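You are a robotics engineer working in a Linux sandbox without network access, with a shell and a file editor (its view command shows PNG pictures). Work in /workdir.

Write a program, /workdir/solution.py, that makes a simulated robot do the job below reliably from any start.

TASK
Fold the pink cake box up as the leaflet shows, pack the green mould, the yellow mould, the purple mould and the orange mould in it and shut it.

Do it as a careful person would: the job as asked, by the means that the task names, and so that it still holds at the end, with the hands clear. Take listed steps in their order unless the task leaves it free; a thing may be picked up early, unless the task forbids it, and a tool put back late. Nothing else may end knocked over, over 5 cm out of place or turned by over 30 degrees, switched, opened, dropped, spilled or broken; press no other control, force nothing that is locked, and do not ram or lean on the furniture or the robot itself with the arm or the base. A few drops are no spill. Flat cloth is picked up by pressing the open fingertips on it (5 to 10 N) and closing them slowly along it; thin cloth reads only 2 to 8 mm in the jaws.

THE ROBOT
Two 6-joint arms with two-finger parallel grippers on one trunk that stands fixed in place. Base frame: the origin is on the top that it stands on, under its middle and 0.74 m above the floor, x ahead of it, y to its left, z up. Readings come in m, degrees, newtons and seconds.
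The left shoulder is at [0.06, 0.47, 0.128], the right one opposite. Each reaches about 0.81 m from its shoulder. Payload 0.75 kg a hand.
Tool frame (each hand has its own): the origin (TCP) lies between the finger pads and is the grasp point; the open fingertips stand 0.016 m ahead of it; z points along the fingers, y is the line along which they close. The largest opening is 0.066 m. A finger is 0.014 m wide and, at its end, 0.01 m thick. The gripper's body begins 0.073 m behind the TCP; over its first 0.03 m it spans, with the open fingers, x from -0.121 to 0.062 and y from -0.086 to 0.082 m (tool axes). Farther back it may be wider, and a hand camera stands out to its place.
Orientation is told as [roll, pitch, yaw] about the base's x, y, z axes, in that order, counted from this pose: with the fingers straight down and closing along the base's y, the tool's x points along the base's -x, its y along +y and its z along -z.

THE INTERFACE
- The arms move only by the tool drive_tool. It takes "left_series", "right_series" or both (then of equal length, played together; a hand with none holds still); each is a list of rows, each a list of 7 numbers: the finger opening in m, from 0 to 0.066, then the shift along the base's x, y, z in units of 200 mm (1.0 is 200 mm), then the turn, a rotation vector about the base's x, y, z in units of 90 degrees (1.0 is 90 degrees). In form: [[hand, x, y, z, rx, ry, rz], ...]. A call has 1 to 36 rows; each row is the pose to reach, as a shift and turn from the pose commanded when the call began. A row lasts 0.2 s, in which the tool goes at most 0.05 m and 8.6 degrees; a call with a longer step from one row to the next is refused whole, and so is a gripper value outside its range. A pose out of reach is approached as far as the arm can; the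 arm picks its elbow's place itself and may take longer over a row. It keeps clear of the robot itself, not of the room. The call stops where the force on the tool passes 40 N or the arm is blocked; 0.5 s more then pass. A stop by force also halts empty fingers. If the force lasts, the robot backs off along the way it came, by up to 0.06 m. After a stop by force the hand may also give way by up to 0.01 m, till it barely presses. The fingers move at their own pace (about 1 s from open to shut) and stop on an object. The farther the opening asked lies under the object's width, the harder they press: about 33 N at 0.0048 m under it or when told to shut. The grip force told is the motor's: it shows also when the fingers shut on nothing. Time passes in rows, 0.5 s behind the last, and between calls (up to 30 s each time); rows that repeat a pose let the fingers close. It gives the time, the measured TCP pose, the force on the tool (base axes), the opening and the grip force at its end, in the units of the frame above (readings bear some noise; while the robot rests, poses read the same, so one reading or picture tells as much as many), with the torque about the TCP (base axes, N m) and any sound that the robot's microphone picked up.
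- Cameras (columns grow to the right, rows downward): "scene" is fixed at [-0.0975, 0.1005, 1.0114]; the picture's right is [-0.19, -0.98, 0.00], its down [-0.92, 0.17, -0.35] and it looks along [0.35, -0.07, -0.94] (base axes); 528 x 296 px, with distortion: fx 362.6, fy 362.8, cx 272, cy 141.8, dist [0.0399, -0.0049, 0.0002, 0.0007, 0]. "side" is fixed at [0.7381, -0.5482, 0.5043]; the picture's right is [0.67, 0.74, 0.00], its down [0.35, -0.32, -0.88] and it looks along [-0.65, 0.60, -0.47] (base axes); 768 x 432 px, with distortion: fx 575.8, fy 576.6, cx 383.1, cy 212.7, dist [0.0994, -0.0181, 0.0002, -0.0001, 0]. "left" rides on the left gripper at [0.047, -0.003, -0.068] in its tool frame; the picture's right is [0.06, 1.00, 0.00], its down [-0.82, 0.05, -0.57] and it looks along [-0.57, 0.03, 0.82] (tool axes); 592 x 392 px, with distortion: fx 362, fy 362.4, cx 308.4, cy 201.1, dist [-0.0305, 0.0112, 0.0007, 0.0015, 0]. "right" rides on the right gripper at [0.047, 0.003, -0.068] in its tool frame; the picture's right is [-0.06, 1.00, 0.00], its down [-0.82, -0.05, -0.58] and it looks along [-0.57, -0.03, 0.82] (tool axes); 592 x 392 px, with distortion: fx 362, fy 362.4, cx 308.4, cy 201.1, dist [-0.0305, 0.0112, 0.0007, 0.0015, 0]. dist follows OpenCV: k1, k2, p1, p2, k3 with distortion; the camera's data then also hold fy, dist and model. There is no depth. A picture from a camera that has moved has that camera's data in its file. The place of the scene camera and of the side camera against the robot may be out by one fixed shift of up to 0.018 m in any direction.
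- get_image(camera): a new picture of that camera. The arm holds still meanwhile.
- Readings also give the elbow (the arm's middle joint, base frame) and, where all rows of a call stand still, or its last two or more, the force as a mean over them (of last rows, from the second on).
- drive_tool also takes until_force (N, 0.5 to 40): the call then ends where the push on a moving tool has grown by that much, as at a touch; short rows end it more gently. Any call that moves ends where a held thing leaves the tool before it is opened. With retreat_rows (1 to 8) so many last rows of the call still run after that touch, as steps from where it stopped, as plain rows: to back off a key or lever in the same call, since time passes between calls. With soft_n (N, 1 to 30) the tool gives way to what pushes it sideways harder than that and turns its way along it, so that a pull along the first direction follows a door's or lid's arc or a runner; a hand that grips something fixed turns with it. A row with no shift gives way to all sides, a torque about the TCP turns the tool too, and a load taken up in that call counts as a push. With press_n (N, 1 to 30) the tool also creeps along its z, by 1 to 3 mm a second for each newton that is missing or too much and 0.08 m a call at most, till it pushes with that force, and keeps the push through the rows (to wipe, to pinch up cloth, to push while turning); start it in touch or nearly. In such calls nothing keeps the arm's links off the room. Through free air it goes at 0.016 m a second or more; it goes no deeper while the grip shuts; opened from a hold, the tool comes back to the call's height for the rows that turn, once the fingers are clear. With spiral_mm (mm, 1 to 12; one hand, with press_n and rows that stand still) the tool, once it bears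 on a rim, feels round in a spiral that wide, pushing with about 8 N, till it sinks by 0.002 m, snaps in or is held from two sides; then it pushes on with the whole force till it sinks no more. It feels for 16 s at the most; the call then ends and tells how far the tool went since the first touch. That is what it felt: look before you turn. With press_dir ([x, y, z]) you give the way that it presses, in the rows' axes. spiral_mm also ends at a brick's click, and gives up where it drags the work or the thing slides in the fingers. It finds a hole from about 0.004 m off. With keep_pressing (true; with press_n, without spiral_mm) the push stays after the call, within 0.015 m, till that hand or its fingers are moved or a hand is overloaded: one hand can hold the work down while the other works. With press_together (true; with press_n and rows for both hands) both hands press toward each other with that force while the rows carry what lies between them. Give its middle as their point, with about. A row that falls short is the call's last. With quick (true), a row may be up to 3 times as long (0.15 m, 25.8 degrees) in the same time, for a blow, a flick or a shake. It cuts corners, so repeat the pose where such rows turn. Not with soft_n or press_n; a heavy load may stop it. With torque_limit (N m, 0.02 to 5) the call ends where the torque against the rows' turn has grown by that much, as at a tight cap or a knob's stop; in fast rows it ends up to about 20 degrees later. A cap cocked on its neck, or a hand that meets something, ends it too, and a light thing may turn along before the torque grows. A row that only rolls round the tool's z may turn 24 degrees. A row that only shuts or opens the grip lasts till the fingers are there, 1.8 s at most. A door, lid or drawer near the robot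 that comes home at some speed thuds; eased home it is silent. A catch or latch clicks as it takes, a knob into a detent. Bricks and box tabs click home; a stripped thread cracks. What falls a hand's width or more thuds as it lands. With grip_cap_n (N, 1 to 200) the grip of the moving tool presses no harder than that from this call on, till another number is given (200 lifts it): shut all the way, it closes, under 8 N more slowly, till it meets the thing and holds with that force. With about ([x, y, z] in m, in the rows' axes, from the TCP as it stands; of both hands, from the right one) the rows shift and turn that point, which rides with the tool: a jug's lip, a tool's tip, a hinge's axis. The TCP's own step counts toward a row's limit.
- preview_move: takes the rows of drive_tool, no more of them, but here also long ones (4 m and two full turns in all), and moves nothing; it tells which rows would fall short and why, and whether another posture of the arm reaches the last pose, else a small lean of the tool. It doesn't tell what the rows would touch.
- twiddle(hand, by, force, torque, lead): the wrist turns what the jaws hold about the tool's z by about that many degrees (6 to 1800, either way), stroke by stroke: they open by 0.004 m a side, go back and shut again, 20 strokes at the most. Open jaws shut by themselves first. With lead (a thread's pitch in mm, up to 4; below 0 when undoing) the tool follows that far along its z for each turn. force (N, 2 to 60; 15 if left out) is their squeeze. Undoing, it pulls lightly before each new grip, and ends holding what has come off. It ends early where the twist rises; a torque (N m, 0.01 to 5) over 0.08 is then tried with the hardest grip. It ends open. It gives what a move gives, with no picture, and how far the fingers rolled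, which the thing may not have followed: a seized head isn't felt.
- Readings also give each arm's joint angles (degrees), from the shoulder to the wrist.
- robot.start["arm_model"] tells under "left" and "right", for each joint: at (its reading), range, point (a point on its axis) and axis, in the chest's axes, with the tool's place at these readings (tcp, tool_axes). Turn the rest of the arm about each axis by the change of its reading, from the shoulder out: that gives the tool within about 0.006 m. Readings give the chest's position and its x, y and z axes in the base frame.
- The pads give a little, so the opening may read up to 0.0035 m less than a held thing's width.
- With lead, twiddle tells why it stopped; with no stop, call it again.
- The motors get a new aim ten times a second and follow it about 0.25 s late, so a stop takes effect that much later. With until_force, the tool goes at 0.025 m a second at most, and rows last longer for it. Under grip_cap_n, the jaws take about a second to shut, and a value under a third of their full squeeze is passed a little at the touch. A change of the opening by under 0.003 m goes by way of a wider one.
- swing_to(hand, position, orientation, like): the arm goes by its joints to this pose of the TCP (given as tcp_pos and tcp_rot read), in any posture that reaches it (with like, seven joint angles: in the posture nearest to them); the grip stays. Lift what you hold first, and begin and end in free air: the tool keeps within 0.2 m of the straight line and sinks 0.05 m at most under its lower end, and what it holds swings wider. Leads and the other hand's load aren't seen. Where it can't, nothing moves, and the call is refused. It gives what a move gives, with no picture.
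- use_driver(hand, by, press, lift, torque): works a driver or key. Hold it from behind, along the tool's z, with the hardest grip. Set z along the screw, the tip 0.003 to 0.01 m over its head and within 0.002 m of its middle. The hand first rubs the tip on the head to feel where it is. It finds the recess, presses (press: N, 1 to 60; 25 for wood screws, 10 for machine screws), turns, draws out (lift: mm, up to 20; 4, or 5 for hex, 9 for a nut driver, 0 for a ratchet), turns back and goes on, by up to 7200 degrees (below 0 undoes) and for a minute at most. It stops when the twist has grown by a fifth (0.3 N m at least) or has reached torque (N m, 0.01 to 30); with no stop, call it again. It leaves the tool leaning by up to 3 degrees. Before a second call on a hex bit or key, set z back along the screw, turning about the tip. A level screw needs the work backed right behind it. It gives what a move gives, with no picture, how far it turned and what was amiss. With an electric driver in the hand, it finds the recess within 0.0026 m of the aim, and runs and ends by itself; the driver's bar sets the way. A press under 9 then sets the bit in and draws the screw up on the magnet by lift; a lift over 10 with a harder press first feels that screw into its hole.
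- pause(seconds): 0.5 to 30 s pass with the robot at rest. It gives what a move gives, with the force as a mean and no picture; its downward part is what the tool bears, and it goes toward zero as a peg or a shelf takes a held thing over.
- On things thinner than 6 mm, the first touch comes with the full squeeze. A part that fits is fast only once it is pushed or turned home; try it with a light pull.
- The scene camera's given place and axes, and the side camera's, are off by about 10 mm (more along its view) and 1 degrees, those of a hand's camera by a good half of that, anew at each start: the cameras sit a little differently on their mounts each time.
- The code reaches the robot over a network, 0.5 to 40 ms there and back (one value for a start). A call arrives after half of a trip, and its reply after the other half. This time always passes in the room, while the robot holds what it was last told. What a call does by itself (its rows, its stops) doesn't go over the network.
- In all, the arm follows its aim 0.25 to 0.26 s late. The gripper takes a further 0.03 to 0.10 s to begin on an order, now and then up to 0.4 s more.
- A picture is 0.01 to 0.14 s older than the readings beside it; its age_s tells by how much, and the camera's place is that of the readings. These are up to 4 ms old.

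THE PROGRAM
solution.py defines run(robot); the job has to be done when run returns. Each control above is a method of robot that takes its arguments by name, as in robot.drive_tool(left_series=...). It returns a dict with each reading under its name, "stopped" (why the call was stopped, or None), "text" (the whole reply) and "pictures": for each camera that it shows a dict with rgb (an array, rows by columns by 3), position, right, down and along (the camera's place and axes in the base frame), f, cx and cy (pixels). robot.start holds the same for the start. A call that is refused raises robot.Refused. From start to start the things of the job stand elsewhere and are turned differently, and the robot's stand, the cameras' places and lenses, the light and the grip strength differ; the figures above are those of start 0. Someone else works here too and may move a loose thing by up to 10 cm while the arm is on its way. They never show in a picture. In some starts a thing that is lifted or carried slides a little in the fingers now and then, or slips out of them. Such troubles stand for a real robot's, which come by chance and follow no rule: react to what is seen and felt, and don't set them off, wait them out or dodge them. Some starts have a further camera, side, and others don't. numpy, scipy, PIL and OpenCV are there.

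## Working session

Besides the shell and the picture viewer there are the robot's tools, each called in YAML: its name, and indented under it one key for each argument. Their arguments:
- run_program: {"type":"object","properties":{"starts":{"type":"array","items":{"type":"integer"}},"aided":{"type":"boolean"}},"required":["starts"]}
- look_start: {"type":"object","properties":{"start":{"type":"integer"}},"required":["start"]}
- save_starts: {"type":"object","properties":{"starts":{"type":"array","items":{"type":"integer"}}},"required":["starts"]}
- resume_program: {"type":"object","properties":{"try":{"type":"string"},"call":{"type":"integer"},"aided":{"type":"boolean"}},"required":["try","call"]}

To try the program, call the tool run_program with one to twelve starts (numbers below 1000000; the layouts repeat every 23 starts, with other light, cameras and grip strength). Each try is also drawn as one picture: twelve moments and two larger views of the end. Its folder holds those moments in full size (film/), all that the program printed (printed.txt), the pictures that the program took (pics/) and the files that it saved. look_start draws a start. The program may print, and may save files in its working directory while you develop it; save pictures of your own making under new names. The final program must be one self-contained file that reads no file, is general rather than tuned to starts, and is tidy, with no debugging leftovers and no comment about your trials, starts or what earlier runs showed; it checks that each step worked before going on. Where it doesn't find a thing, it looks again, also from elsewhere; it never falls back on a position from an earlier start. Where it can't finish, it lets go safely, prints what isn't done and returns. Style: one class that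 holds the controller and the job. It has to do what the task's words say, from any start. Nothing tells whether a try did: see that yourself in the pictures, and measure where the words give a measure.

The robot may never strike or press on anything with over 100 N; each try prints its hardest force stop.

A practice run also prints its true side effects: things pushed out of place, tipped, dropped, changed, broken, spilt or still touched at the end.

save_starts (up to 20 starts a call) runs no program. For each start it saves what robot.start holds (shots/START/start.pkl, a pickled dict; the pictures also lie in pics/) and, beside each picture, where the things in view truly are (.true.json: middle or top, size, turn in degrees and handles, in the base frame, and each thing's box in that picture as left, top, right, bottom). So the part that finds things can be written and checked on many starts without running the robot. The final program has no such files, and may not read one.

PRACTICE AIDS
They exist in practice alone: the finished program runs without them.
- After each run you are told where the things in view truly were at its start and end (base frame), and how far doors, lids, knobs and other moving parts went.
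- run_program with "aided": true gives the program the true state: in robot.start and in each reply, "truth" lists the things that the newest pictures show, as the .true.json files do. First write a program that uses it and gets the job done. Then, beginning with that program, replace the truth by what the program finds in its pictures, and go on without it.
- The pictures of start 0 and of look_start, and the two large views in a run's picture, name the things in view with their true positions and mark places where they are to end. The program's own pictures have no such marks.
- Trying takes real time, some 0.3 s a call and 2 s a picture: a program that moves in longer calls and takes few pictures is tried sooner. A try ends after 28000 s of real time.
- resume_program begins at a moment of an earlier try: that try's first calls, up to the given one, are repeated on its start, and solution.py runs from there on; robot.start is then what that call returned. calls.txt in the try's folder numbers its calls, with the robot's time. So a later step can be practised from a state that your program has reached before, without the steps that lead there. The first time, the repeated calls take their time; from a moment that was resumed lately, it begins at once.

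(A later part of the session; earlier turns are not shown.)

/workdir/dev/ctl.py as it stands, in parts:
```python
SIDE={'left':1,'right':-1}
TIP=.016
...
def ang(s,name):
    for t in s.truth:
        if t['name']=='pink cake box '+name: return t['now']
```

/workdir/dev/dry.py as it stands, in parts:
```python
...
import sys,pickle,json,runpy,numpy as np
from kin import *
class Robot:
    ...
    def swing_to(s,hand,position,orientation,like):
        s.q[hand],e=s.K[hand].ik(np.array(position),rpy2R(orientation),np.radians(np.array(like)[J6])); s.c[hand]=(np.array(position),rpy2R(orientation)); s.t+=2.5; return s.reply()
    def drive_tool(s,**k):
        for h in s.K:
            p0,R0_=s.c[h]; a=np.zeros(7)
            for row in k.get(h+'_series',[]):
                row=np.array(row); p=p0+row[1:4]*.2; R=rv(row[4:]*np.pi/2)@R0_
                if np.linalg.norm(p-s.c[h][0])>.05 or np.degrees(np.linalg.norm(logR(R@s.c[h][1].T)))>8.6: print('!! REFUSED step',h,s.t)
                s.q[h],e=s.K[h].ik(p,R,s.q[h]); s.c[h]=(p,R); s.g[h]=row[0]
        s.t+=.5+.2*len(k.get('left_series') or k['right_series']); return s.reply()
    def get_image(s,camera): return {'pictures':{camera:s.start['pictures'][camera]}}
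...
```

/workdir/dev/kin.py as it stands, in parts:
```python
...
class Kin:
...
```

View /workdir/tmp/v.png

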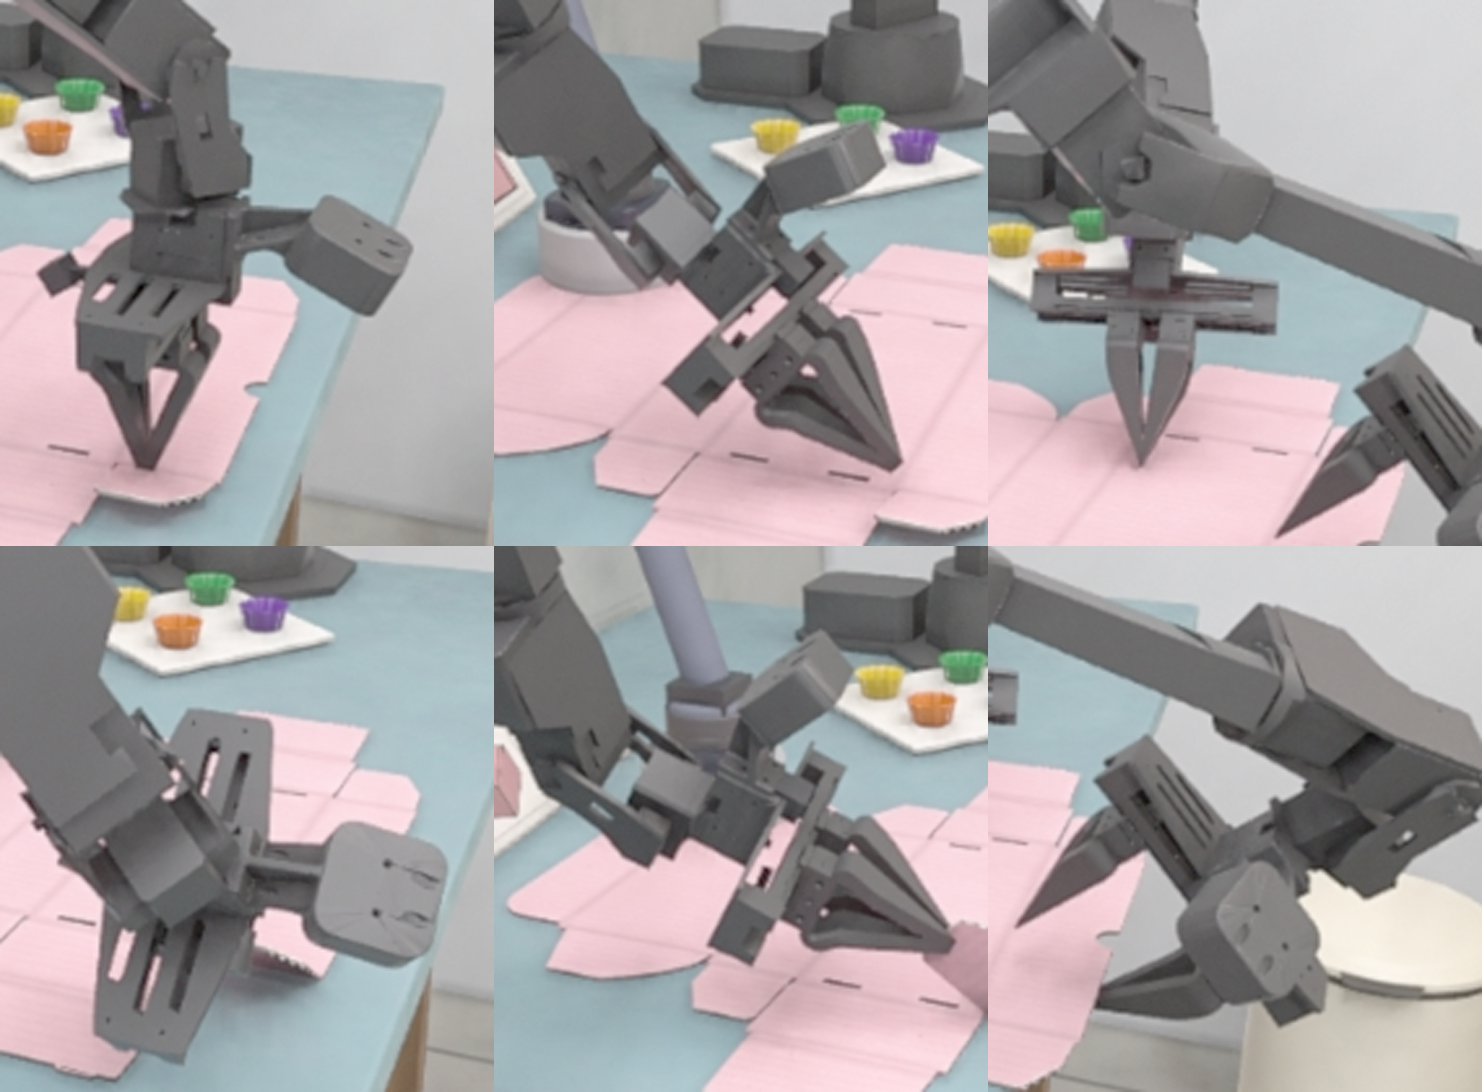

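```bash
cd /workdir/dev; cat > geo.py <<'E'
import numpy as np, cv2, time, pickle
from itertools import product
from scipy.spatial.transform import Rotation
UP=np.array([0,0,1.]); SIDE={'left':1,'right':-1}; TIP=.016; DOWN=np.diag([-1.,1.,-1.])
def sind(a): return np.sin(np.radians(a))
def cosd(a): return np.cos(np.radians(a))
def unit(v): return np.asarray(v,float)/np.linalg.norm(v)
def rv(v): return cv2.Rodrigues(np.asarray(v,float))[0]
def turn(ax,deg): return rv(np.asarray(ax,float)*np.radians(deg))
def logR(R): return Rotation.from_matrix(R).as_rotvec()
def Rz(d): return turn(UP,d)
def rpy2R(o): return Rotation.from_euler('xyz',o,degrees=True).as_matrix()@DOWN
def R2rpy(R): return Rotation.from_matrix(R@DOWN).as_euler('xyz',degrees=True)
def frame(z,y):
    z=unit(z); y=unit(y-z*(np.asarray(y)@z)); return np.c_[np.cross(y,z),y,z]
def tilt(az,deg,roll=0):
    """the hand's body leans by deg toward azimuth az; roll 0: rail level, mount on top"""
    return Rz(az+180)@turn([0,1,0],-deg)@DOWN@Rz(roll)
J6=[0,1,3,4,5,6]
class Arm:
    def __init__(s,start,hand):
        m=start['arm_model'][hand]; P=np.array(m['point'])+start['chest position']; s.sg=SIDE[hand]
        s.sh=P[1]; s.l1=np.linalg.norm(P[3]-P[1]); s.l2=np.linalg.norm(P[5]-P[3]); s.l3=np.linalg.norm(np.array(m['tcp'])-m['point'][5])
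        s.l1,s.l2,s.l3=np.hypot(.3,.06),round(s.l2,3),round(s.l3,3)
        s.lim=np.radians(np.array(m['range'])[J6]); s.b=np.arctan2(.06,.3)
    def fk(s,q,full=False):
        R1=rv([0,0,-s.sg*q[0]]); y=R1[:,1]; el=s.sh+s.l1*(R1@[np.sin(q[1]+s.b),0,np.cos(q[1]+s.b)])
        R3=R1@rv([0,q[1]+q[2],0]); wr=el+s.l2*R3[:,2]; R4=R3@rv([0,0,-s.sg*q[3]]); R=R4@rv([0,q[4],0])@rv([0,0,-s.sg*q[5]]); p=wr+s.l3*R[:,2]
        if full: return p,R,np.array([s.sh,s.sh,el,wr,wr,wr]),np.array([-s.sg*UP,y,y,-s.sg*R3[:,2],R4[:,1],-s.sg*R[:,2]])
        return p,R
    def jac(s,q):
        p,R,P,A=s.fk(q,True); return np.r_[np.cross(A,p-P).T,A.T]
    def ik(s,p,R,near=None,flip=False):
        w=p-s.l3*R[:,2]-s.sh; az=np.arctan2(w[1],w[0]); d=min(np.linalg.norm(w),s.l1+s.l2-1e-6)
        up=np.arctan2(np.hypot(w[0],w[1]),w[2])-np.arccos(np.clip((s.l1**2+d*d-s.l2**2)/(2*s.l1*d),-1,1))
        fo=up+np.arccos((d*d-s.l1**2-s.l2**2)/(2*s.l1*s.l2)); M=(rv([0,0,az])@rv([0,fo,0])).T@R
        a,b,c=np.arctan2(M[1,2],M[0,2]),np.arccos(np.clip(M[2,2],-1,1)),np.arctan2(M[2,1],-M[2,0])
        Q=np.array([[-s.sg*az,up-s.b,fo-up+s.b,-s.sg*(a+k*np.pi),b*(1-2*k),-s.sg*(c+k*np.pi)] for k in(0,1)])
        if near is None: return (Q[int(flip)]+np.pi)%(2*np.pi)-np.pi
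        Q=near+(Q-near+np.pi)%(2*np.pi)-np.pi; return Q[np.abs(Q-near).sum(1).argmin()]
    def margin(s,q):
        return np.degrees(min((q-s.lim[:,0]).min(),(s.lim[:,1]-q).min(),abs(q[4])-.1,(q[2]-s.b-.2)*.7))
# ---- shapes (mm)
def hand_boxes(g):
    B=[(-36,36,-45,45,-122,-89),(-22,22,-86,86,-122,-89),(36,62,-13,13,-102,-74),(-121,-70,-23,23,-150,-92),(-70,-20,-15,15,-160,-135),(-30,30,-33,33,-245,-122)]
    for a,b,x,y in((0,14,8,10),(14,28,13,10.5),(28,44,19,15),(44,62,26,21),(62,89,30,25)):
        B+=[(-x,x,g/2,g/2+y,-b,-a),(-x,x,-g/2-y,-g/2,-b,-a)]
    return np.array(B,float).reshape(-1,3,2)/1e3
def box_points(B,step=.018):
    out=[];idx=[]
    for i,b in enumerate(B):
        G=np.stack(np.meshgrid(*[np.linspace(l,h,2+int((h-l)/step)) for l,h in b]),-1).reshape(-1,3)
        G=G[((G==b[:,0])|(G==b[:,1])).any(1)]; out.append(G); idx+=[i]*len(G)
    return np.vstack(out),np.array(idx)
HP,HI=box_points(hand_boxes(0))
def hand_points(p,R,g,skip=0):
    P=HP.copy(); f=HI>=6; P[f,1]+=np.where(HI[f]%2,-1,1)*g/2
    return p+P[(HI<6)|(HI>=6+2*skip)]@R.T
def to_boxes(P,p,R,B):
    X=((P-p)@R)[:,None]; d=np.maximum(B[None,:,:,0]-X,X-B[None,:,:,1]); return np.where(d.max(2)<0,d.max(2),np.linalg.norm(np.maximum(d,0),axis=2)).min()
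def to_segment(P,a,b):
    t=np.clip((P-a)@(b-a)/((b-a)@(b-a)),0,1); return np.linalg.norm(P-a-t[:,None]*(b-a),axis=1).min()
def rect(x0,x1,y0,y1): return [(x0,y0),(x1,y0),(x1,y1),(x0,y1)]
PANELS={'base':(None,(0,0),(1,0),rect(-54,54,-108,108)),'front':('base',(54.1,0),(1,0),rect(54,110.5,-105,105)),'back':('base',(-54.1,0),(-1,0),rect(-110.5,-54,-105,105)),
 'lid':('back',(-110.5,0),(-1,0),rect(-215,-110.5,-97,97)),'tuck':('lid',(-215,0),(-1,0),[(-215,93),(-247,93),(-260,88),(-265,75),(-265,-75),(-260,-88),(-247,-93),(-215,-93)])}
for k,n in((1,'+'),(-1,'-')):
    f=lambda P,j=1:[(j*x,k*y) for x,y in P]
    ear=[(57.7,105),(108.3,105),(107,130),(93,154),(61.5,154),(57.7,150.5)]
    PANELS.update({'fear'+n:('front',(0,105*k),(0,k),f(ear)),'bear'+n:('back',(0,105*k),(0,k),f(ear,-1)),'outer'+n:('base',(0,108.2*k),(0,k),f(rect(-55.6,55.6,108.2,164.3))),
     'top'+n:('outer'+n,(0,164.3*k),(0,k),f(rect(-51.5,51.5,164.3,171.1))),'inner'+n:('top'+n,(0,171.1*k),(0,k),f([(-51.5,171.1),(51.5,171.1),(49,226.5),(-49,226.5)])),
     'wing'+n:('lid',(0,97*k),(0,k),f([(-113,97),(-113.7,104),(-117,112),(-123,119.5),(-136,130),(-157,143),(-191,143),(-209,97)]))})
def placed(c,B,ang):
    """for each panel (R,t): flat box-frame point (m) -> world"""
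    T={}
    for n,(par,H,u,_) in PANELS.items():
        if par is None: T[n]=(B,c); continue
        H=np.array([*H,1.5])/1e3; Q=turn(np.cross([*u,0],UP),ang.get(n,0)); R,t=T[par]; T[n]=(R@Q,t+R@(H-Q@H))
    return T
EDGES={}
for n,v in PANELS.items():
    V=np.array(v[3])/1e3; E=np.roll(V,-1,0)-V; N=np.c_[E[:,1],-E[:,0]]/np.linalg.norm(E,axis=1)[:,None]; N*=np.sign(((V-V.mean(0))*N).sum(1))[:,None]; EDGES[n]=(N,(V*N).sum(1))
def to_panels(P,T,skip=()):
    best=(9,'')
    for n,(R,t) in T.items():
        if n in skip: continue
        X=(P-t)@R; d=np.hypot(np.maximum((X[:,:2]@EDGES[n][0].T-EDGES[n][1]).max(1),0),np.maximum(np.abs(X[:,2]-.0015)-.0015,0)).min()
        best=min(best,(d,n))
    return best
if __name__=='__main__':
    import kin
    for n in(0,5,11):
        st=pickle.load(open(f'/workdir/shots/{n}/start.pkl','rb'))
        for h in SIDE:
            A=Arm(st,h); K=kin.Kin(st,h); q=K.q0+np.random.randn(6)*.3
            p,R=A.fk(q); p2,R2=K.fk(q); q2=A.ik(np.array(st[h+'_tcp_pos']),rpy2R(st[h+'_tcp_rot']))
            print(h,A.sh,A.l2,A.l3,((p-p2)*1e3).round(1),np.degrees(logR(R@R2.T)).round(2),np.abs(A.ik(p,R)-q).max().round(5),np.degrees(q2-K.q0).round(2))
    print(tilt(90,30).round(2),len(HP))
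E
python3 geo.py
```

```text
left [0.0601 0.47   0.1281] 0.3 0.2 [ 0.5 -0.  -0.1] [-0.01  0.04 -0.05] 0.0 [-0.01 -0.11  0.09  0.01 -0.05  0.04]
right [ 0.0601 -0.47    0.1281] 0.3 0.2 [ 0.2  0.3 -0.4] [0.02 0.02 0.06] 0.0 [-0.02 -0.12  0.14  0.01 -0.03  0.04]
left [0.0598 0.4699 0.1279] 0.3 0.2 [ 0.2 -0.1 -0.1] [ 0.01  0.06 -0.04] 0.0 [-0.01 -0.06 -0.01 -0.03  0.01  0.07]
right [ 0.0598 -0.4701  0.1279] 0.3 0.2 [ 0.2  0.1 -0.3] [-0.03  0.05  0.04] 0.0 [-0.   -0.05 -0.01  0.02  0.03  0.06]
left [0.06   0.4699 0.1281] 0.3 0.2 [ 0.5 -0.2 -0. ] [ 0.03  0.04 -0.03] 0.0 [ 0.02 -0.14  0.15 -0.04 -0.08  0.06]
right [ 0.06   -0.4701  0.1281] 0.3 0.2 [ 0.2  0.  -0.3] [0.03 0.02 0.05] 0.0 [ 0.04 -0.1   0.06 -0.04 -0.    0.1 ]
[[ 0.    1.   -0.  ]
 [ 0.87 -0.   -0.5 ]
 [-0.5   0.   -0.87]] 718
```

```bash
cd /workdir/dev; cat > core.py <<'E'
OTHER={'left':'right','right':'left'}
NAMES={'front':'front wall','back':'back wall','lid':'lid','tuck':'tuck flap'}
for k,n in(('+','right '),('-','left ')): NAMES.update({'fear'+k:n+'front ear','bear'+k:n+'back ear','outer'+k:n+'outer wall','top'+k:n+'wall top','inner'+k:n+'inner wall','wing'+k:n+'lid wing'})
class Hinge:
    """point H, flap direction u at 0 deg, n the way it folds; lengths in mm"""
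    def __init__(s,H,u,n,side=1,lean=0):
        s.H=np.array(H,float); s.u=np.array(u,float); s.n=np.array(n,float); s.ax=np.cross(s.u,s.n); s.side=side; s.lean=lean
    def pt(s,r,z,w=0): return s.H+(s.u*r+s.n*z+s.ax*w)/1e3
    def d(s,t): return s.u*cosd(t)+s.n*sind(t)
    def R(s,t,lean=None): return turn(s.ax,t)@turn(s.u,s.lean if lean is None else lean)@frame(-s.n,s.u*s.side)
    def wp(s,r,z,t,g,at=0,f=0,shut=False,w=0,lean=None):
        """at: -1 inner finger's face, +1 outer finger's face at (r,z)"""
        return (s.pt(r,z,w)-s.d(t)*at*g/2e3,s.R(t,lean),0 if shut else g/1e3,np.array([0,0,-f]) if np.isscalar(f) else f)
    def on(s,r,a,g,**k): return s.wp(r*cosd(a),1.5+r*sind(a),a-90,g,**k)
def arc(p,R,H,ax,a,g=0,step=10):
    return [(H+turn(ax,b)@(p-H),turn(ax,b)@R,g) for b in np.linspace(0,a,2+int(abs(a)/step))[1:]]
class Ctl:
    KP=np.array([110,265,227,40,40,15.])
    def __init__(s,robot,start=None):
        s.rb=robot; s.r=robot.start; s.A={h:Arm(start or s.r,h) for h in SIDE}
        s.off={h:np.zeros(6) for h in SIDE}; s.gap={h:s.r[h+'_finger_gap'] for h in SIDE}; s.dirn={h:np.zeros(6) for h in SIDE}; s.F={h:np.zeros(3) for h in SIDE}
        s.cmd={h:None for h in SIDE}; s.q={}; s.ang={}; s.take(s.r)
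    def init(s):
        for h in SIDE: s.q[h]=s.qnow(h)
    def qnow(s,h): return s.A[h].ik(np.array(s.r[h+'_tcp_pos']),rpy2R(s.r[h+'_tcp_rot']),np.radians(np.array(s.r[h+'_joint angles'])[J6]))+s.off[h]
    def tip(s,h,q): p,R=s.A[h].fk(q); return p+TIP*R[:,2],R
    def pose(s,h): return s.tip(h,s.qnow(h))
    def aim(s,h): return s.tip(h,s.q[h])
    def ik(s,h,p,R,near=None): return s.A[h].ik(p-TIP*R[:,2],R,near)
    def motor(s,h,q,d,f):
        p,R,P,A=s.A[h].fk(q,True)
        ms=[(1,.79,P[1]+.74*(P[2]-P[1])),(2,.32,P[2]+.53*(P[3]-P[2])),(3,.41,P[3]-.05*unit(P[3]-P[2])),(4,.115,P[4]+.047*R[:,2]),(5,.6,p+R@[-.028,0,-.095])]
        t=np.array([sum(A[j]@np.cross(c-P[j],[0,0,-9.81*m]) for k,m,c in ms if k>=j) if j in(1,2) else 0 for j in range(6)])
        band=np.array([.28,.35,.35,.2,.22,.3])+.052*np.abs(t)
        return s.A[h].fk(q-s.off[h]+np.radians(band*d-.16*t)+np.cross(A,p+TIP*R[:,2]-P)@f/s.KP)
    def take(s,r):
        if 'time' in r: s.r=r
        for t in r.get('truth') or []:
            if t['name']=='pink cake box': s.c=np.array([*t['centre'][:2],0]); s.B=Rz(t['yaw']-90); s.bt=t
            for k,n in NAMES.items():
                if t['name']=='pink cake box '+n: s.ang[k]=t['now']
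        s.seen=[k for k,n in NAMES.items() if any(t['name']=='pink cake box '+n for t in r.get('truth') or [])]
        if r.get('stopped'): print('  STOP',r['stopped'][:85])
        for k in r:
            if 'sound' in k or 'heard' in k or 'micro' in k: print('  SOUND',k,r[k])
        return r
    def sync(s,h):
        p,R=s.motor(h,s.q[h],s.dirn[h],s.F[h])
        s.take(s.rb.swing_to(hand=h,position=p.tolist(),orientation=R2rpy(R).tolist(),like=np.insert(np.degrees(s.q[h]-s.off[h]),2,0).tolist())); s.cmd[h]=(p,R)
    def track(s,h,way,v,w):
        p0,R0=s.aim(h); g0=s.gap[h]; f0=s.F[h]; q=s.q[h]; out=[]
        for wp in way:
            p,R,g=wp[:3]; f=np.asarray(wp[3],float) if len(wp)>3 else np.zeros(3)
            p=p0 if p is None else np.asarray(p,float); R=R0 if R is None else R; g=g0 if g is None else g
            a=logR(R@R0.T); n=max(1,int(np.ceil(max(np.linalg.norm(p-p0)/(v*.2),np.degrees(np.linalg.norm(a))/(w*.2),abs(g-g0)/.012,np.linalg.norm(f-f0)/5)-1e-6)))
            for t in np.arange(1,n+1)/n:
                q=s.ik(h,p0+t*(p-p0),rv(a*t)@R0,q); out.append((q,g0+t*(g-g0),f0+t*(f-f0)))
            p0,R0,g0,f0=p,R,g,f
        m=min(s.A[h].margin(o[0]-s.off[h]) for o in out)
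        if m<2: print('  !! joint margin',h,round(m,1))
        return out
    def go(s,left=None,right=None,v=.08,w=35,hold=0,**kw):
        return s.play({h:s.track(h,way,v,w) for h,way in(('left',left),('right',right)) if way},hold,**kw)
    def play(s,T,hold=0,**kw):
        n=max(len(t) for t in T.values())+hold; C={}
        for h,t in T.items():
            if s.cmd[h] is None: s.sync(h)
            q=s.q[h]; d=s.dirn[h]; C[h]=[]
            for q1,g,f in t+[t[-1]]*(n-len(t)):
                d=np.clip(d+(q1-q)/np.radians(.1),-1,1); q=q1; C[h].append((*s.motor(h,q,d,f),g,q,d,f))
        i=0
        while i<n:
            r=s.take(s.rb.drive_tool(**{h+'_series':[[float(np.clip(g,0,.066)),*((p-s.cmd[h][0])/.2).tolist(),*(logR(R@s.cmd[h][1].T)/(np.pi/2)).tolist()] for p,R,g,*_ in C[h][i:i+36]] for h in C},**kw))
            why=r['stopped']; i=min(n,i+(int(why.split('row')[1].split()[0]) if why else 36))
            for h in C: p,R,s.gap[h],s.q[h],s.dirn[h],s.F[h]=C[h][i-1]; s.cmd[h]=(p,R)
            if why:
                for h in C:
                    if 'left the tool' not in why: s.q[h]=s.qnow(h); s.dirn[h]=np.zeros(6); s.F[h]=np.zeros(3)
                    s.sync(h)
                if 'left the tool' not in why: return False
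        return True
    def clear(s,h,q,g,ang=None,skip=0,but=(),other=True):
        p,R=s.tip(h,q); P=hand_points(p,R,g,skip); J=s.A[h].fk(q,True)[2]
        out=[(P[:,2].min(),'table'),to_panels(P,placed(s.c,s.B,s.ang if ang is None else ang),but),(to_segment(P,np.zeros(3),np.array([-.03,0,.4]))-.04,'pole'),(to_segment(P,s.A[h].sh-[0,0,.12],s.A[h].sh)-.085,'foot')]
        if other:
            o=OTHER[h]; Jo=s.A[o].fk(s.q[o],True)[2]; arm=J[2]+np.linspace(0,1,12)[:,None]*(J[3]-J[2])
            out+=[(to_boxes(P,*s.aim(o),hand_boxes(s.gap[o])),'hand'),(to_segment(P,Jo[2],Jo[3])-.035,'arm'),(to_boxes(arm,*s.aim(o),hand_boxes(s.gap[o]))-.035,'forearm')]
        return min(out)
    def rate(s,h,way,angs=None,skip=2,but=(),other=True):
        q=None; m=99; c=(9,'')
        for i,wp in enumerate(way):
            q=s.ik(h,wp[0],wp[1],q); m=min(m,s.A[h].margin(q-s.off[h])); c=min(c,s.clear(h,q,wp[2],angs and {**s.ang,**angs[i]},skip,but,other))
        return round(m),round(c[0]*1e3),c[1]
    def travel(s,h,wp):
        a=s.q[h]; b=s.ik(h,*wp[:2]); g=wp[2]; lim=s.A[h].lim+s.off[h][:,None]; best=None
        def up(q,z):
            p,R=s.tip(h,q); r=s.ik(h,np.r_[p[:2],max(z,p[2])],R,q); r[2]=max(r[2],.5); return np.clip(r,lim[:,0]+.05,lim[:,1]-.05)
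        need=min(.02,s.clear(h,a,s.gap[h])[0]-.002,s.clear(h,b,g)[0]-.002)
        for z in(0,.06,.1,.15,.2,.26,.32):
            V=[a,up(a,z),up(b,z),b]; Q=[];G=[]
            for k,(u,v) in enumerate(zip(V,V[1:])):
                (p0,R0),(p1,R1)=s.tip(h,u),s.tip(h,v); n=int(np.ceil(max(np.linalg.norm(p1-p0)/.045,np.abs(v-u).max()/.26,np.linalg.norm(logR(R1@R0.T))/.26)-1e-6))
                if n: T=np.arange(1,n+2)/(n+1); Q+=list(u+(v-u)*((T+(1-np.cos(np.pi*T))/2)/2)[:,None]); G+=list(s.gap[h]+(g-s.gap[h])*(T if k==1 else 0*T+k/2))
            if not Q: return
            c=min(s.clear(h,q,x) for q,x in zip(Q,G))
            if best is None or c[0]>best[0][0]: best=(c,Q,G)
            if c[0]>=need: break
        c,Q,G=best
        if c[0]<need: print('  !! travel clearance',h,c)
        G[-1]=g; s.play({h:[(q,x,np.zeros(3)) for q,x in zip(Q,G)]},quick=True)
    def pic(s,c): return s.take(s.rb.get_image(camera=c))['pictures'][c]
    def say(s,tag,*hs):
        o=f'{tag} t={s.r["time"]:.0f}'
        for h in hs: o+=f' {h[0].upper()}e{np.round((s.pose(h)[0]-s.aim(h)[0])*1e3,1)} F{np.round(s.r[h+"_wrist_force"])} g{s.r[h+"_finger_gap"]*1e3:.1f}'
        print(o,'| box %.0f %.0f y%.0f t%.0f'%(*s.c[:2]*1e3,s.bt['yaw'],s.bt['tilt']),' '.join(f'{k}={s.ang[k]:.0f}' for k in s.seen if abs(s.ang[k])>1))
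    def W(s,x,y,z): return s.c+s.B@np.array([x,y,z])/1e3
    def HG(s,x,y,u,**k): return Hinge(s.W(x,y,0),s.B@[*u,0],UP,**k)
    def back(s,h,d,g):
        s.go(**{h:[(None,None,g)]}); p,R=s.aim(h); s.go(**{h:[(p-R[:,2]*d,R,g)]},v=.15)
    def park(s,h): s.travel(h,(np.array([.3,SIDE[h]*.32,.22]),tilt(90*SIDE[h],0),.066))
    def holdway(s,x,y,az,t,roll,P=14,z=3):
        R=s.B@tilt(az,t,roll); p=s.W(x,y,z+(7*abs(cosd(roll))+10*abs(sind(roll)))*sind(t))
        return [(p+[0,0,.012],R,0),(p,R,0),(p,R,0,[0,0,-P])]
    def hold(s,h,*a,**k):
        way=s.holdway(*a,**k); print('   hold',s.rate(h,way)); s.travel(h,way[0]); s.go(**{h:way[1:]},v=.04)
    def unhold(s,h):
        p,R=s.aim(h); s.go(**{h:[(p,R,0),(p+[0,0,.015],R,0)]},v=.06)
def cal11(s):
    s.off={'right':np.radians([2.2,.25,.03,-3.5,-1.21,-.52]),'left':np.radians([1.85,-.84,-.29,-1.8,-2.37,.17])}
    s.off['right'][1:3]+=np.radians([-.04*4.8+.1,-.12*3.3-.1]); s.off['left'][1:3]+=np.radians([.09*7+.1,.06*3.4-.1]); s.init()
E
sed -i 's/from kin import \*/from kin import Kin,R2rpy,rpy2R,rv,logR,J6/; s/>8.6: print/>8.6*(3 if k.get("quick") else 1): print/; s/\[0\])>.05 or/[0])>.05*(3 if k.get("quick") else 1) or/' dry.py
cat > exp9.py <<'E'
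def heave(s,h,F,L,N,top,tag,dz=0,mid=()):
    """friction lift at a free edge L from the hinge"""
    def wp(a,n,out=0,z=0): return F.wp(L*cosd(a)+10+1.5*sind(a)+out,L*sind(a)+z,0,0,f=-n*F.d(a))
    way=[wp(0,0,3,12),wp(0,0,3,dz),wp(0,0,0,dz),wp(0,N,0,dz)]
    print('   heave',s.rate(h,way+[wp(top,0)],but=list(PANELS)))
    s.travel(h,way[0]); s.go(**{h:way[1:]},v=.03); s.say(tag+' in',h); a0=0
    for a1 in(*mid,top):
        s.go(**{h:[wp(a,N) for a in np.linspace(a0,a1,5)[1:]]},v=.08); s.say(f'{tag} {a1}',h); a0=a1
    s.go(**{h:[wp(top,0),wp(top,0,20,-3),wp(top*.6,0,25,0)]}); s.say(tag+' off',h)
def run(robot):
    s=Ctl(robot); cal11(s); L,R='left','right'
    s.park(R); s.pic('scene')
    s.hold(L,0,-40,90,35,0)
    heave(s,R,s.HG(0,-108.2,(0,-1),side=-1),118.3,4,10,'flap',dz=.3,mid=(4,))
    s.unhold(L); s.hold(L,80,20,90,35,0)
    heave(s,R,s.HG(77,-105,(0,-1),side=-1),49,4,35,'ear',dz=.3,mid=(15,))
    s.unhold(L); s.park(R); s.hold(L,15,30,125,40,0,P=18)
    for N in(7,10):
        heave(s,R,s.HG(54,30,(1,0),side=-1,lean=-15),56.5,N,30,'front',dz=2,mid=(6,14))
    s.unhold(L); s.park(R); s.hold(L,-10,-30,60,35,0); s.pic('scene')
    heave(s,R,s.HG(-54,-30,(-1,0),side=1),211,4,15,'tuck',dz=.3,mid=(4,))
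    s.pic('side')
E
cat geo.py core.py exp9.py | sed '/^if __name__/,/^    print(tilt/d' > ../solution.py; python3 dry.py | grep -v ' t='
```

```text
   hold (25, 16, 'base')
   heave (27, 28, 'table')
   hold (30, 0, 'front')
   heave (42, 28, 'table')
   hold (17, 14, 'base')
   heave (29, -7, 'hand')
   heave (29, -7, 'hand')
   hold (20, 16, 'base')
   heave (45, -16, 'pole')
  !! travel clearance right (np.float64(-0.02232647186789599), 'pole')
72.69999999999999 43
```

```bash
cd /workdir/dev; cat > mk.sh <<'E'
cat geo.py core.py "$@" | sed '/^if __name__/,/^    print(tilt/d' > ../solution.py
E
sed -i 's/s.hold(L,15,30,125,40,0,P=18)/s.hold(L,5,30,135,42,0,P=18)/; s/s.hold(L,-10,-30,60,35,0)/s.hold(L,-10,-60,60,40,0)/; s/s.HG(-54,-30,(-1,0),side=1)/s.HG(-54,-60,(-1,0),side=1)/' exp9.py; sh mk.sh exp9.py; python3 dry.py "{'front wall':0,'back wall':0}" | grep -v ' t='
```

```text
   hold (25, 16, 'base')
   heave (27, 28, 'table')
   hold (30, 16, 'front')
   heave (42, 28, 'table')
   hold (25, 13, 'base')
   heave (29, 0, 'hand')
   heave (29, 0, 'hand')
   hold (14, 14, 'base')
   heave (43, 13, 'pole')
  !! travel clearance right (np.float64(0.00012831032936556214), 'pole')
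72.69999999999999 43
```

```bash
cd /workdir/dev; sed -i 's/s.hold(L,5,30,135,42,0,P=18)/s.hold(L,5,30,140,48,0,P=18)/' exp9.py; sh mk.sh exp9.py; python3 dry.py "{'front wall':0,'back wall':0}" | grep -v ' t='
```

```text
   hold (25, 16, 'base')
   heave (27, 28, 'table')
   hold (30, 16, 'front')
   heave (42, 28, 'table')
   hold (29, 9, 'back')
   heave (29, 4, 'hand')
   heave (29, 4, 'hand')
   hold (14, 14, 'base')
   heave (43, 13, 'pole')
  !! travel clearance right (np.float64(0.00012831032936556214), 'pole')
73.29999999999998 43
```

run_program:
  starts: [11]
  aided: true

```text
start 11: the program ran to its end; ended at 73 s after 46 calls; force stops 0; side effects: cake box is still touched; picture: runs/022_start11/film.png
truly, at the start (base frame, m): pink cake box middle [0.222, -0.118, 0.002], turned 89.0 degrees; mould middle [0.07, 0.339, 0.02], turned -129.0 degrees; pink cake box inside top [0.218, -0.118, 0.003], turned 89.0 degrees; mould middle [0.017, 0.274, 0.02], turned -122.0 degrees; mould middle [0.135, 0.286, 0.02], turned -115.0 degrees; mould middle [0.083, 0.221, 0.02], turned -108.0 degrees; pink cake box left inner wall middle [0.218, -0.317, 0.002], turned to 0.0 degrees (shut 90.0, open 0.0); pink cake box left front ear middle [0.3, -0.248, 0.002], turned to -0.0 degrees (shut 90.0, open 0.0); pink cake box left wall top middle [0.218, -0.286, 0.002], turned to 0.0 degrees (shut 90.0, open 0.0); pink cake box left outer wall middle [0.219, -0.255, 0.002], turned to -0.0 degrees (shut 90.0, open 0.0); small white board middle [0.076, 0.28, 0.005], turned -129.0 degrees; pink cake box right inner wall middle [0.226, 0.08, 0.002], turned to 0.0 degrees (shut 90.0, open 0.0); pink cake box left back ear middle [0.139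, -0.245, 0.002], turned to 0.0 degrees (shut 90.0, open 0.0); pink cake box right wall top middle [0.225, 0.05, 0.002], turned to 0.0 degrees (shut 90.0, open 0.0); pink cake box front wall middle [0.304, -0.12, 0.002], turned to -0.0 degrees (shut 90.0, open 0.0); pink cake box right front ear middle [0.305, 0.009, 0.002], turned to -0.0 degrees (shut 90.0, open 0.0)
truly, at the end (base frame, m): pink cake box middle [0.217, -0.119, 0.002], turned 89.0 degrees; mould middle [0.07, 0.339, 0.02], turned -129.0 degrees; mould middle [0.017, 0.274, 0.02], turned -122.0 degrees; mould middle [0.135, 0.286, 0.02], turned -115.0 degrees; mould middle [0.083, 0.221, 0.02], turned -108.0 degrees; pink cake box left outer wall middle [0.214, -0.255, 0.002], turned to 0.0 degrees (shut 90.0, open 0.0); pink cake box tuck flap middle [-0.023, -0.114, 0.002], turned to 0.8 degrees (shut 90.0, open 0.0); pink cake box back wall middle [0.135, -0.117, 0.002], turned to 0.1 degrees (shut 90.0, open 0.0); pink cake box front wall middle [0.298, -0.12, 0.002], turned to 0.1 degrees (shut 90.0, open 0.0); pink cake box left back ear middle [0.133, -0.245, 0.002], turned to 0.1 degrees (shut 90.0, open 0.0); pink cake box left front ear middle [0.295, -0.249, 0.006], turned to 9.7 degrees (shut 90.0, open 0.0); pink cake box left wall top middle [0.213, -0.286, 0.002], turned to 0.7 degrees (shut 90.0, open 0.0); cake box leaflet middle [-0.198, -0.112, 0.133], turned 95.0 degrees; pink cake box left inner wall middle [0.212, -0.317, 0.002], turned to 0.9 degrees (shut 90.0, open 0.0); pink cake box left lid wing middle [0.051, -0.233, 0.002], turned to 0.1 degrees (shut 90.0, open 0.0); pink cake box lid middle [0.054, -0.115, 0.002], turned to -0.2 degrees (shut 90.0, open 0.0)
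truly, parts that move: pink cake box left inner wall turns from 90 (shut) to 0 (open) degrees: 0 at the start, 0 to 1.3 on the way, 0.9 at the end; pink cake box left front ear turns from 90 (shut) to 0 (open) degrees: -0 at the start, -0 to 31.7 on the way, 9.7 at the end; pink cake box left wall top turns from 90 (shut) to 0 (open) degrees: 0 at the start, 0 to 1.2 on the way, 0.7 at the end; pink cake box left outer wall turns from 90 (shut) to 0 (open) degrees: -0 at the start, -0 to 2.9 on the way, 0 at the end; pink cake box right inner wall turns from 90 (shut) to 0 (open) degrees: 0 at the start, 0 to 0 on the way, -0 at the end; pink cake box left back ear turns from 90 (shut) to 0 (open) degrees: 0 at the start, 0 to 0.1 on the way, 0.1 at the end; pink cake box right wall top turns from 90 (shut) to 0 (open) degrees: 0 at the start, 0 to 0 on the way, -0 at the end; pink cake box front wall turns from 90 (shut) to 0 (open) degrees: -0 at the start, -0 to 8.6 on the way, 0.1 at the end
   hold (25, 16, 'base')
   heave (27, 28, 'table')
flap in t=12 Re[ 0.1 -1.1  0.8] F[ -4. -12.  11.] g0.0 | box 222 -117 y89 t0 
flap 4 t=13 Re[1.6 4.7 1.2] F[ 0. -2. -6.] g0.0 | box 222 -117 y89 t0 outer-=3 top-=1
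flap 10 t=15 Re[2.4 5.7 1.4] F[ 0. -2. -5.] g0.0 | box 222 -117 y89 t0 top-=1 inner-=1
flap off t=16 Re[-1.5 -0.3 -0.5] F[0. 2. 4.] g0.0 | box 222 -117 y89 t0 top-=1 inner-=1
   hold (30, 16, 'front')
   heave (42, 28, 'table')
ear in t=23 Re[0.3 3.1 1. ] F[-6. -9.  4.] g0.0 | box 222 -118 y89 t0 top-=1 inner-=1
ear 15 t=24 Re[0.2 2.8 0.2] F[ 0. -3. -7.] g0.0 | box 222 -118 y89 t0 fear-=13 top-=1 inner-=1
ear 35 t=26 Re[-0.   2.  -0.2] F[ 0. -3. -4.] g0.0 | box 222 -118 y89 t0 fear-=32 top-=1 inner-=1
ear off t=27 Re[-0.8  0.8  0.2] F[ 5.  5. -2.] g0.0 | box 222 -118 y89 t0 fear-=10 top-=1 inner-=1
   hold (29, 9, 'back')
   heave (30, 4, 'hand')
front in t=40 Re[-3.2  0.6  0.1] F[12.  8. -5.] g0.2 | box 222 -119 y89 t0 fear-=10
front 6 t=41 Re[-3.6  0.5  0.1] F[ 7.  1. -5.] g0.2 | box 222 -119 y89 t0 front=4 fear-=10
front 14 t=43 Re[-3.2  0.4 -3.4] F[11.  8. -7.] g0.2 | box 222 -119 y89 t0 front=9 fear-=10
front 30 t=44 Re[-18.3   6.6  -3.6] F[ 7. 11. -2.] g0.2 | box 222 -119 y89 t0 fear-=10
front off t=46 Re[0.6 0.3 0.1] F[-10. -10.   1.] g0.2 | box 222 -119 y89 t0 fear-=10
   heave (30, 4, 'hand')
front in t=48 Re[-6.2  0.4  1.3] F[15. 11. -3.] g0.2 | box 219 -119 y89 t0 front=1 fear-=10
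front 6 t=49 Re[-8.1  0.1  2.6] F[ 6. -4. -3.] g0.2 | box 218 -119 y89 t0 front=6 fear-=10
front 14 t=51 Re[-7.1  0.1 -3.9] F[ 9.  0. -8.] g0.2 | box 218 -119 y89 t0 front=8 fear-=10
front 30 t=52 Re[-25.1   8.6  -6.1] F[ 5.  8. -4.] g0.2 | box 217 -119 y89 t0 fear-=10
front off t=54 Re[ 1.7  0.1 -0. ] F[ -9. -11.   0.] g0.2 | box 217 -119 y89 t0 fear-=10
   hold (14, 14, 'base')
   heave (43, 15, 'pole')
  !! travel clearance right (np.float64(-0.0005176767851740385), 'pole')
tuck in t=69 Re[1.2 0.3 0.4] F[-7.  9. -2.] g0.2 | box 217 -119 y89 t0 fear-=10
tuck 4 t=70 Re[ 1.1 -0.   0.2] F[-3.  0. -7.] g0.2 | box 217 -119 y89 t0 back=2 lid=2 fear-=10
tuck 15 t=72 Re[ 5.5 -0.3 -0.7] F[-1. -0. -6.] g0.2 | box 217 -119 y89 t0 fear-=10
tuck off t=73 Re[-0.3 -1.3 -0.6] F[-0.  2.  4.] g0.2 | box 217 -119 y89 t0 fear-=10
```

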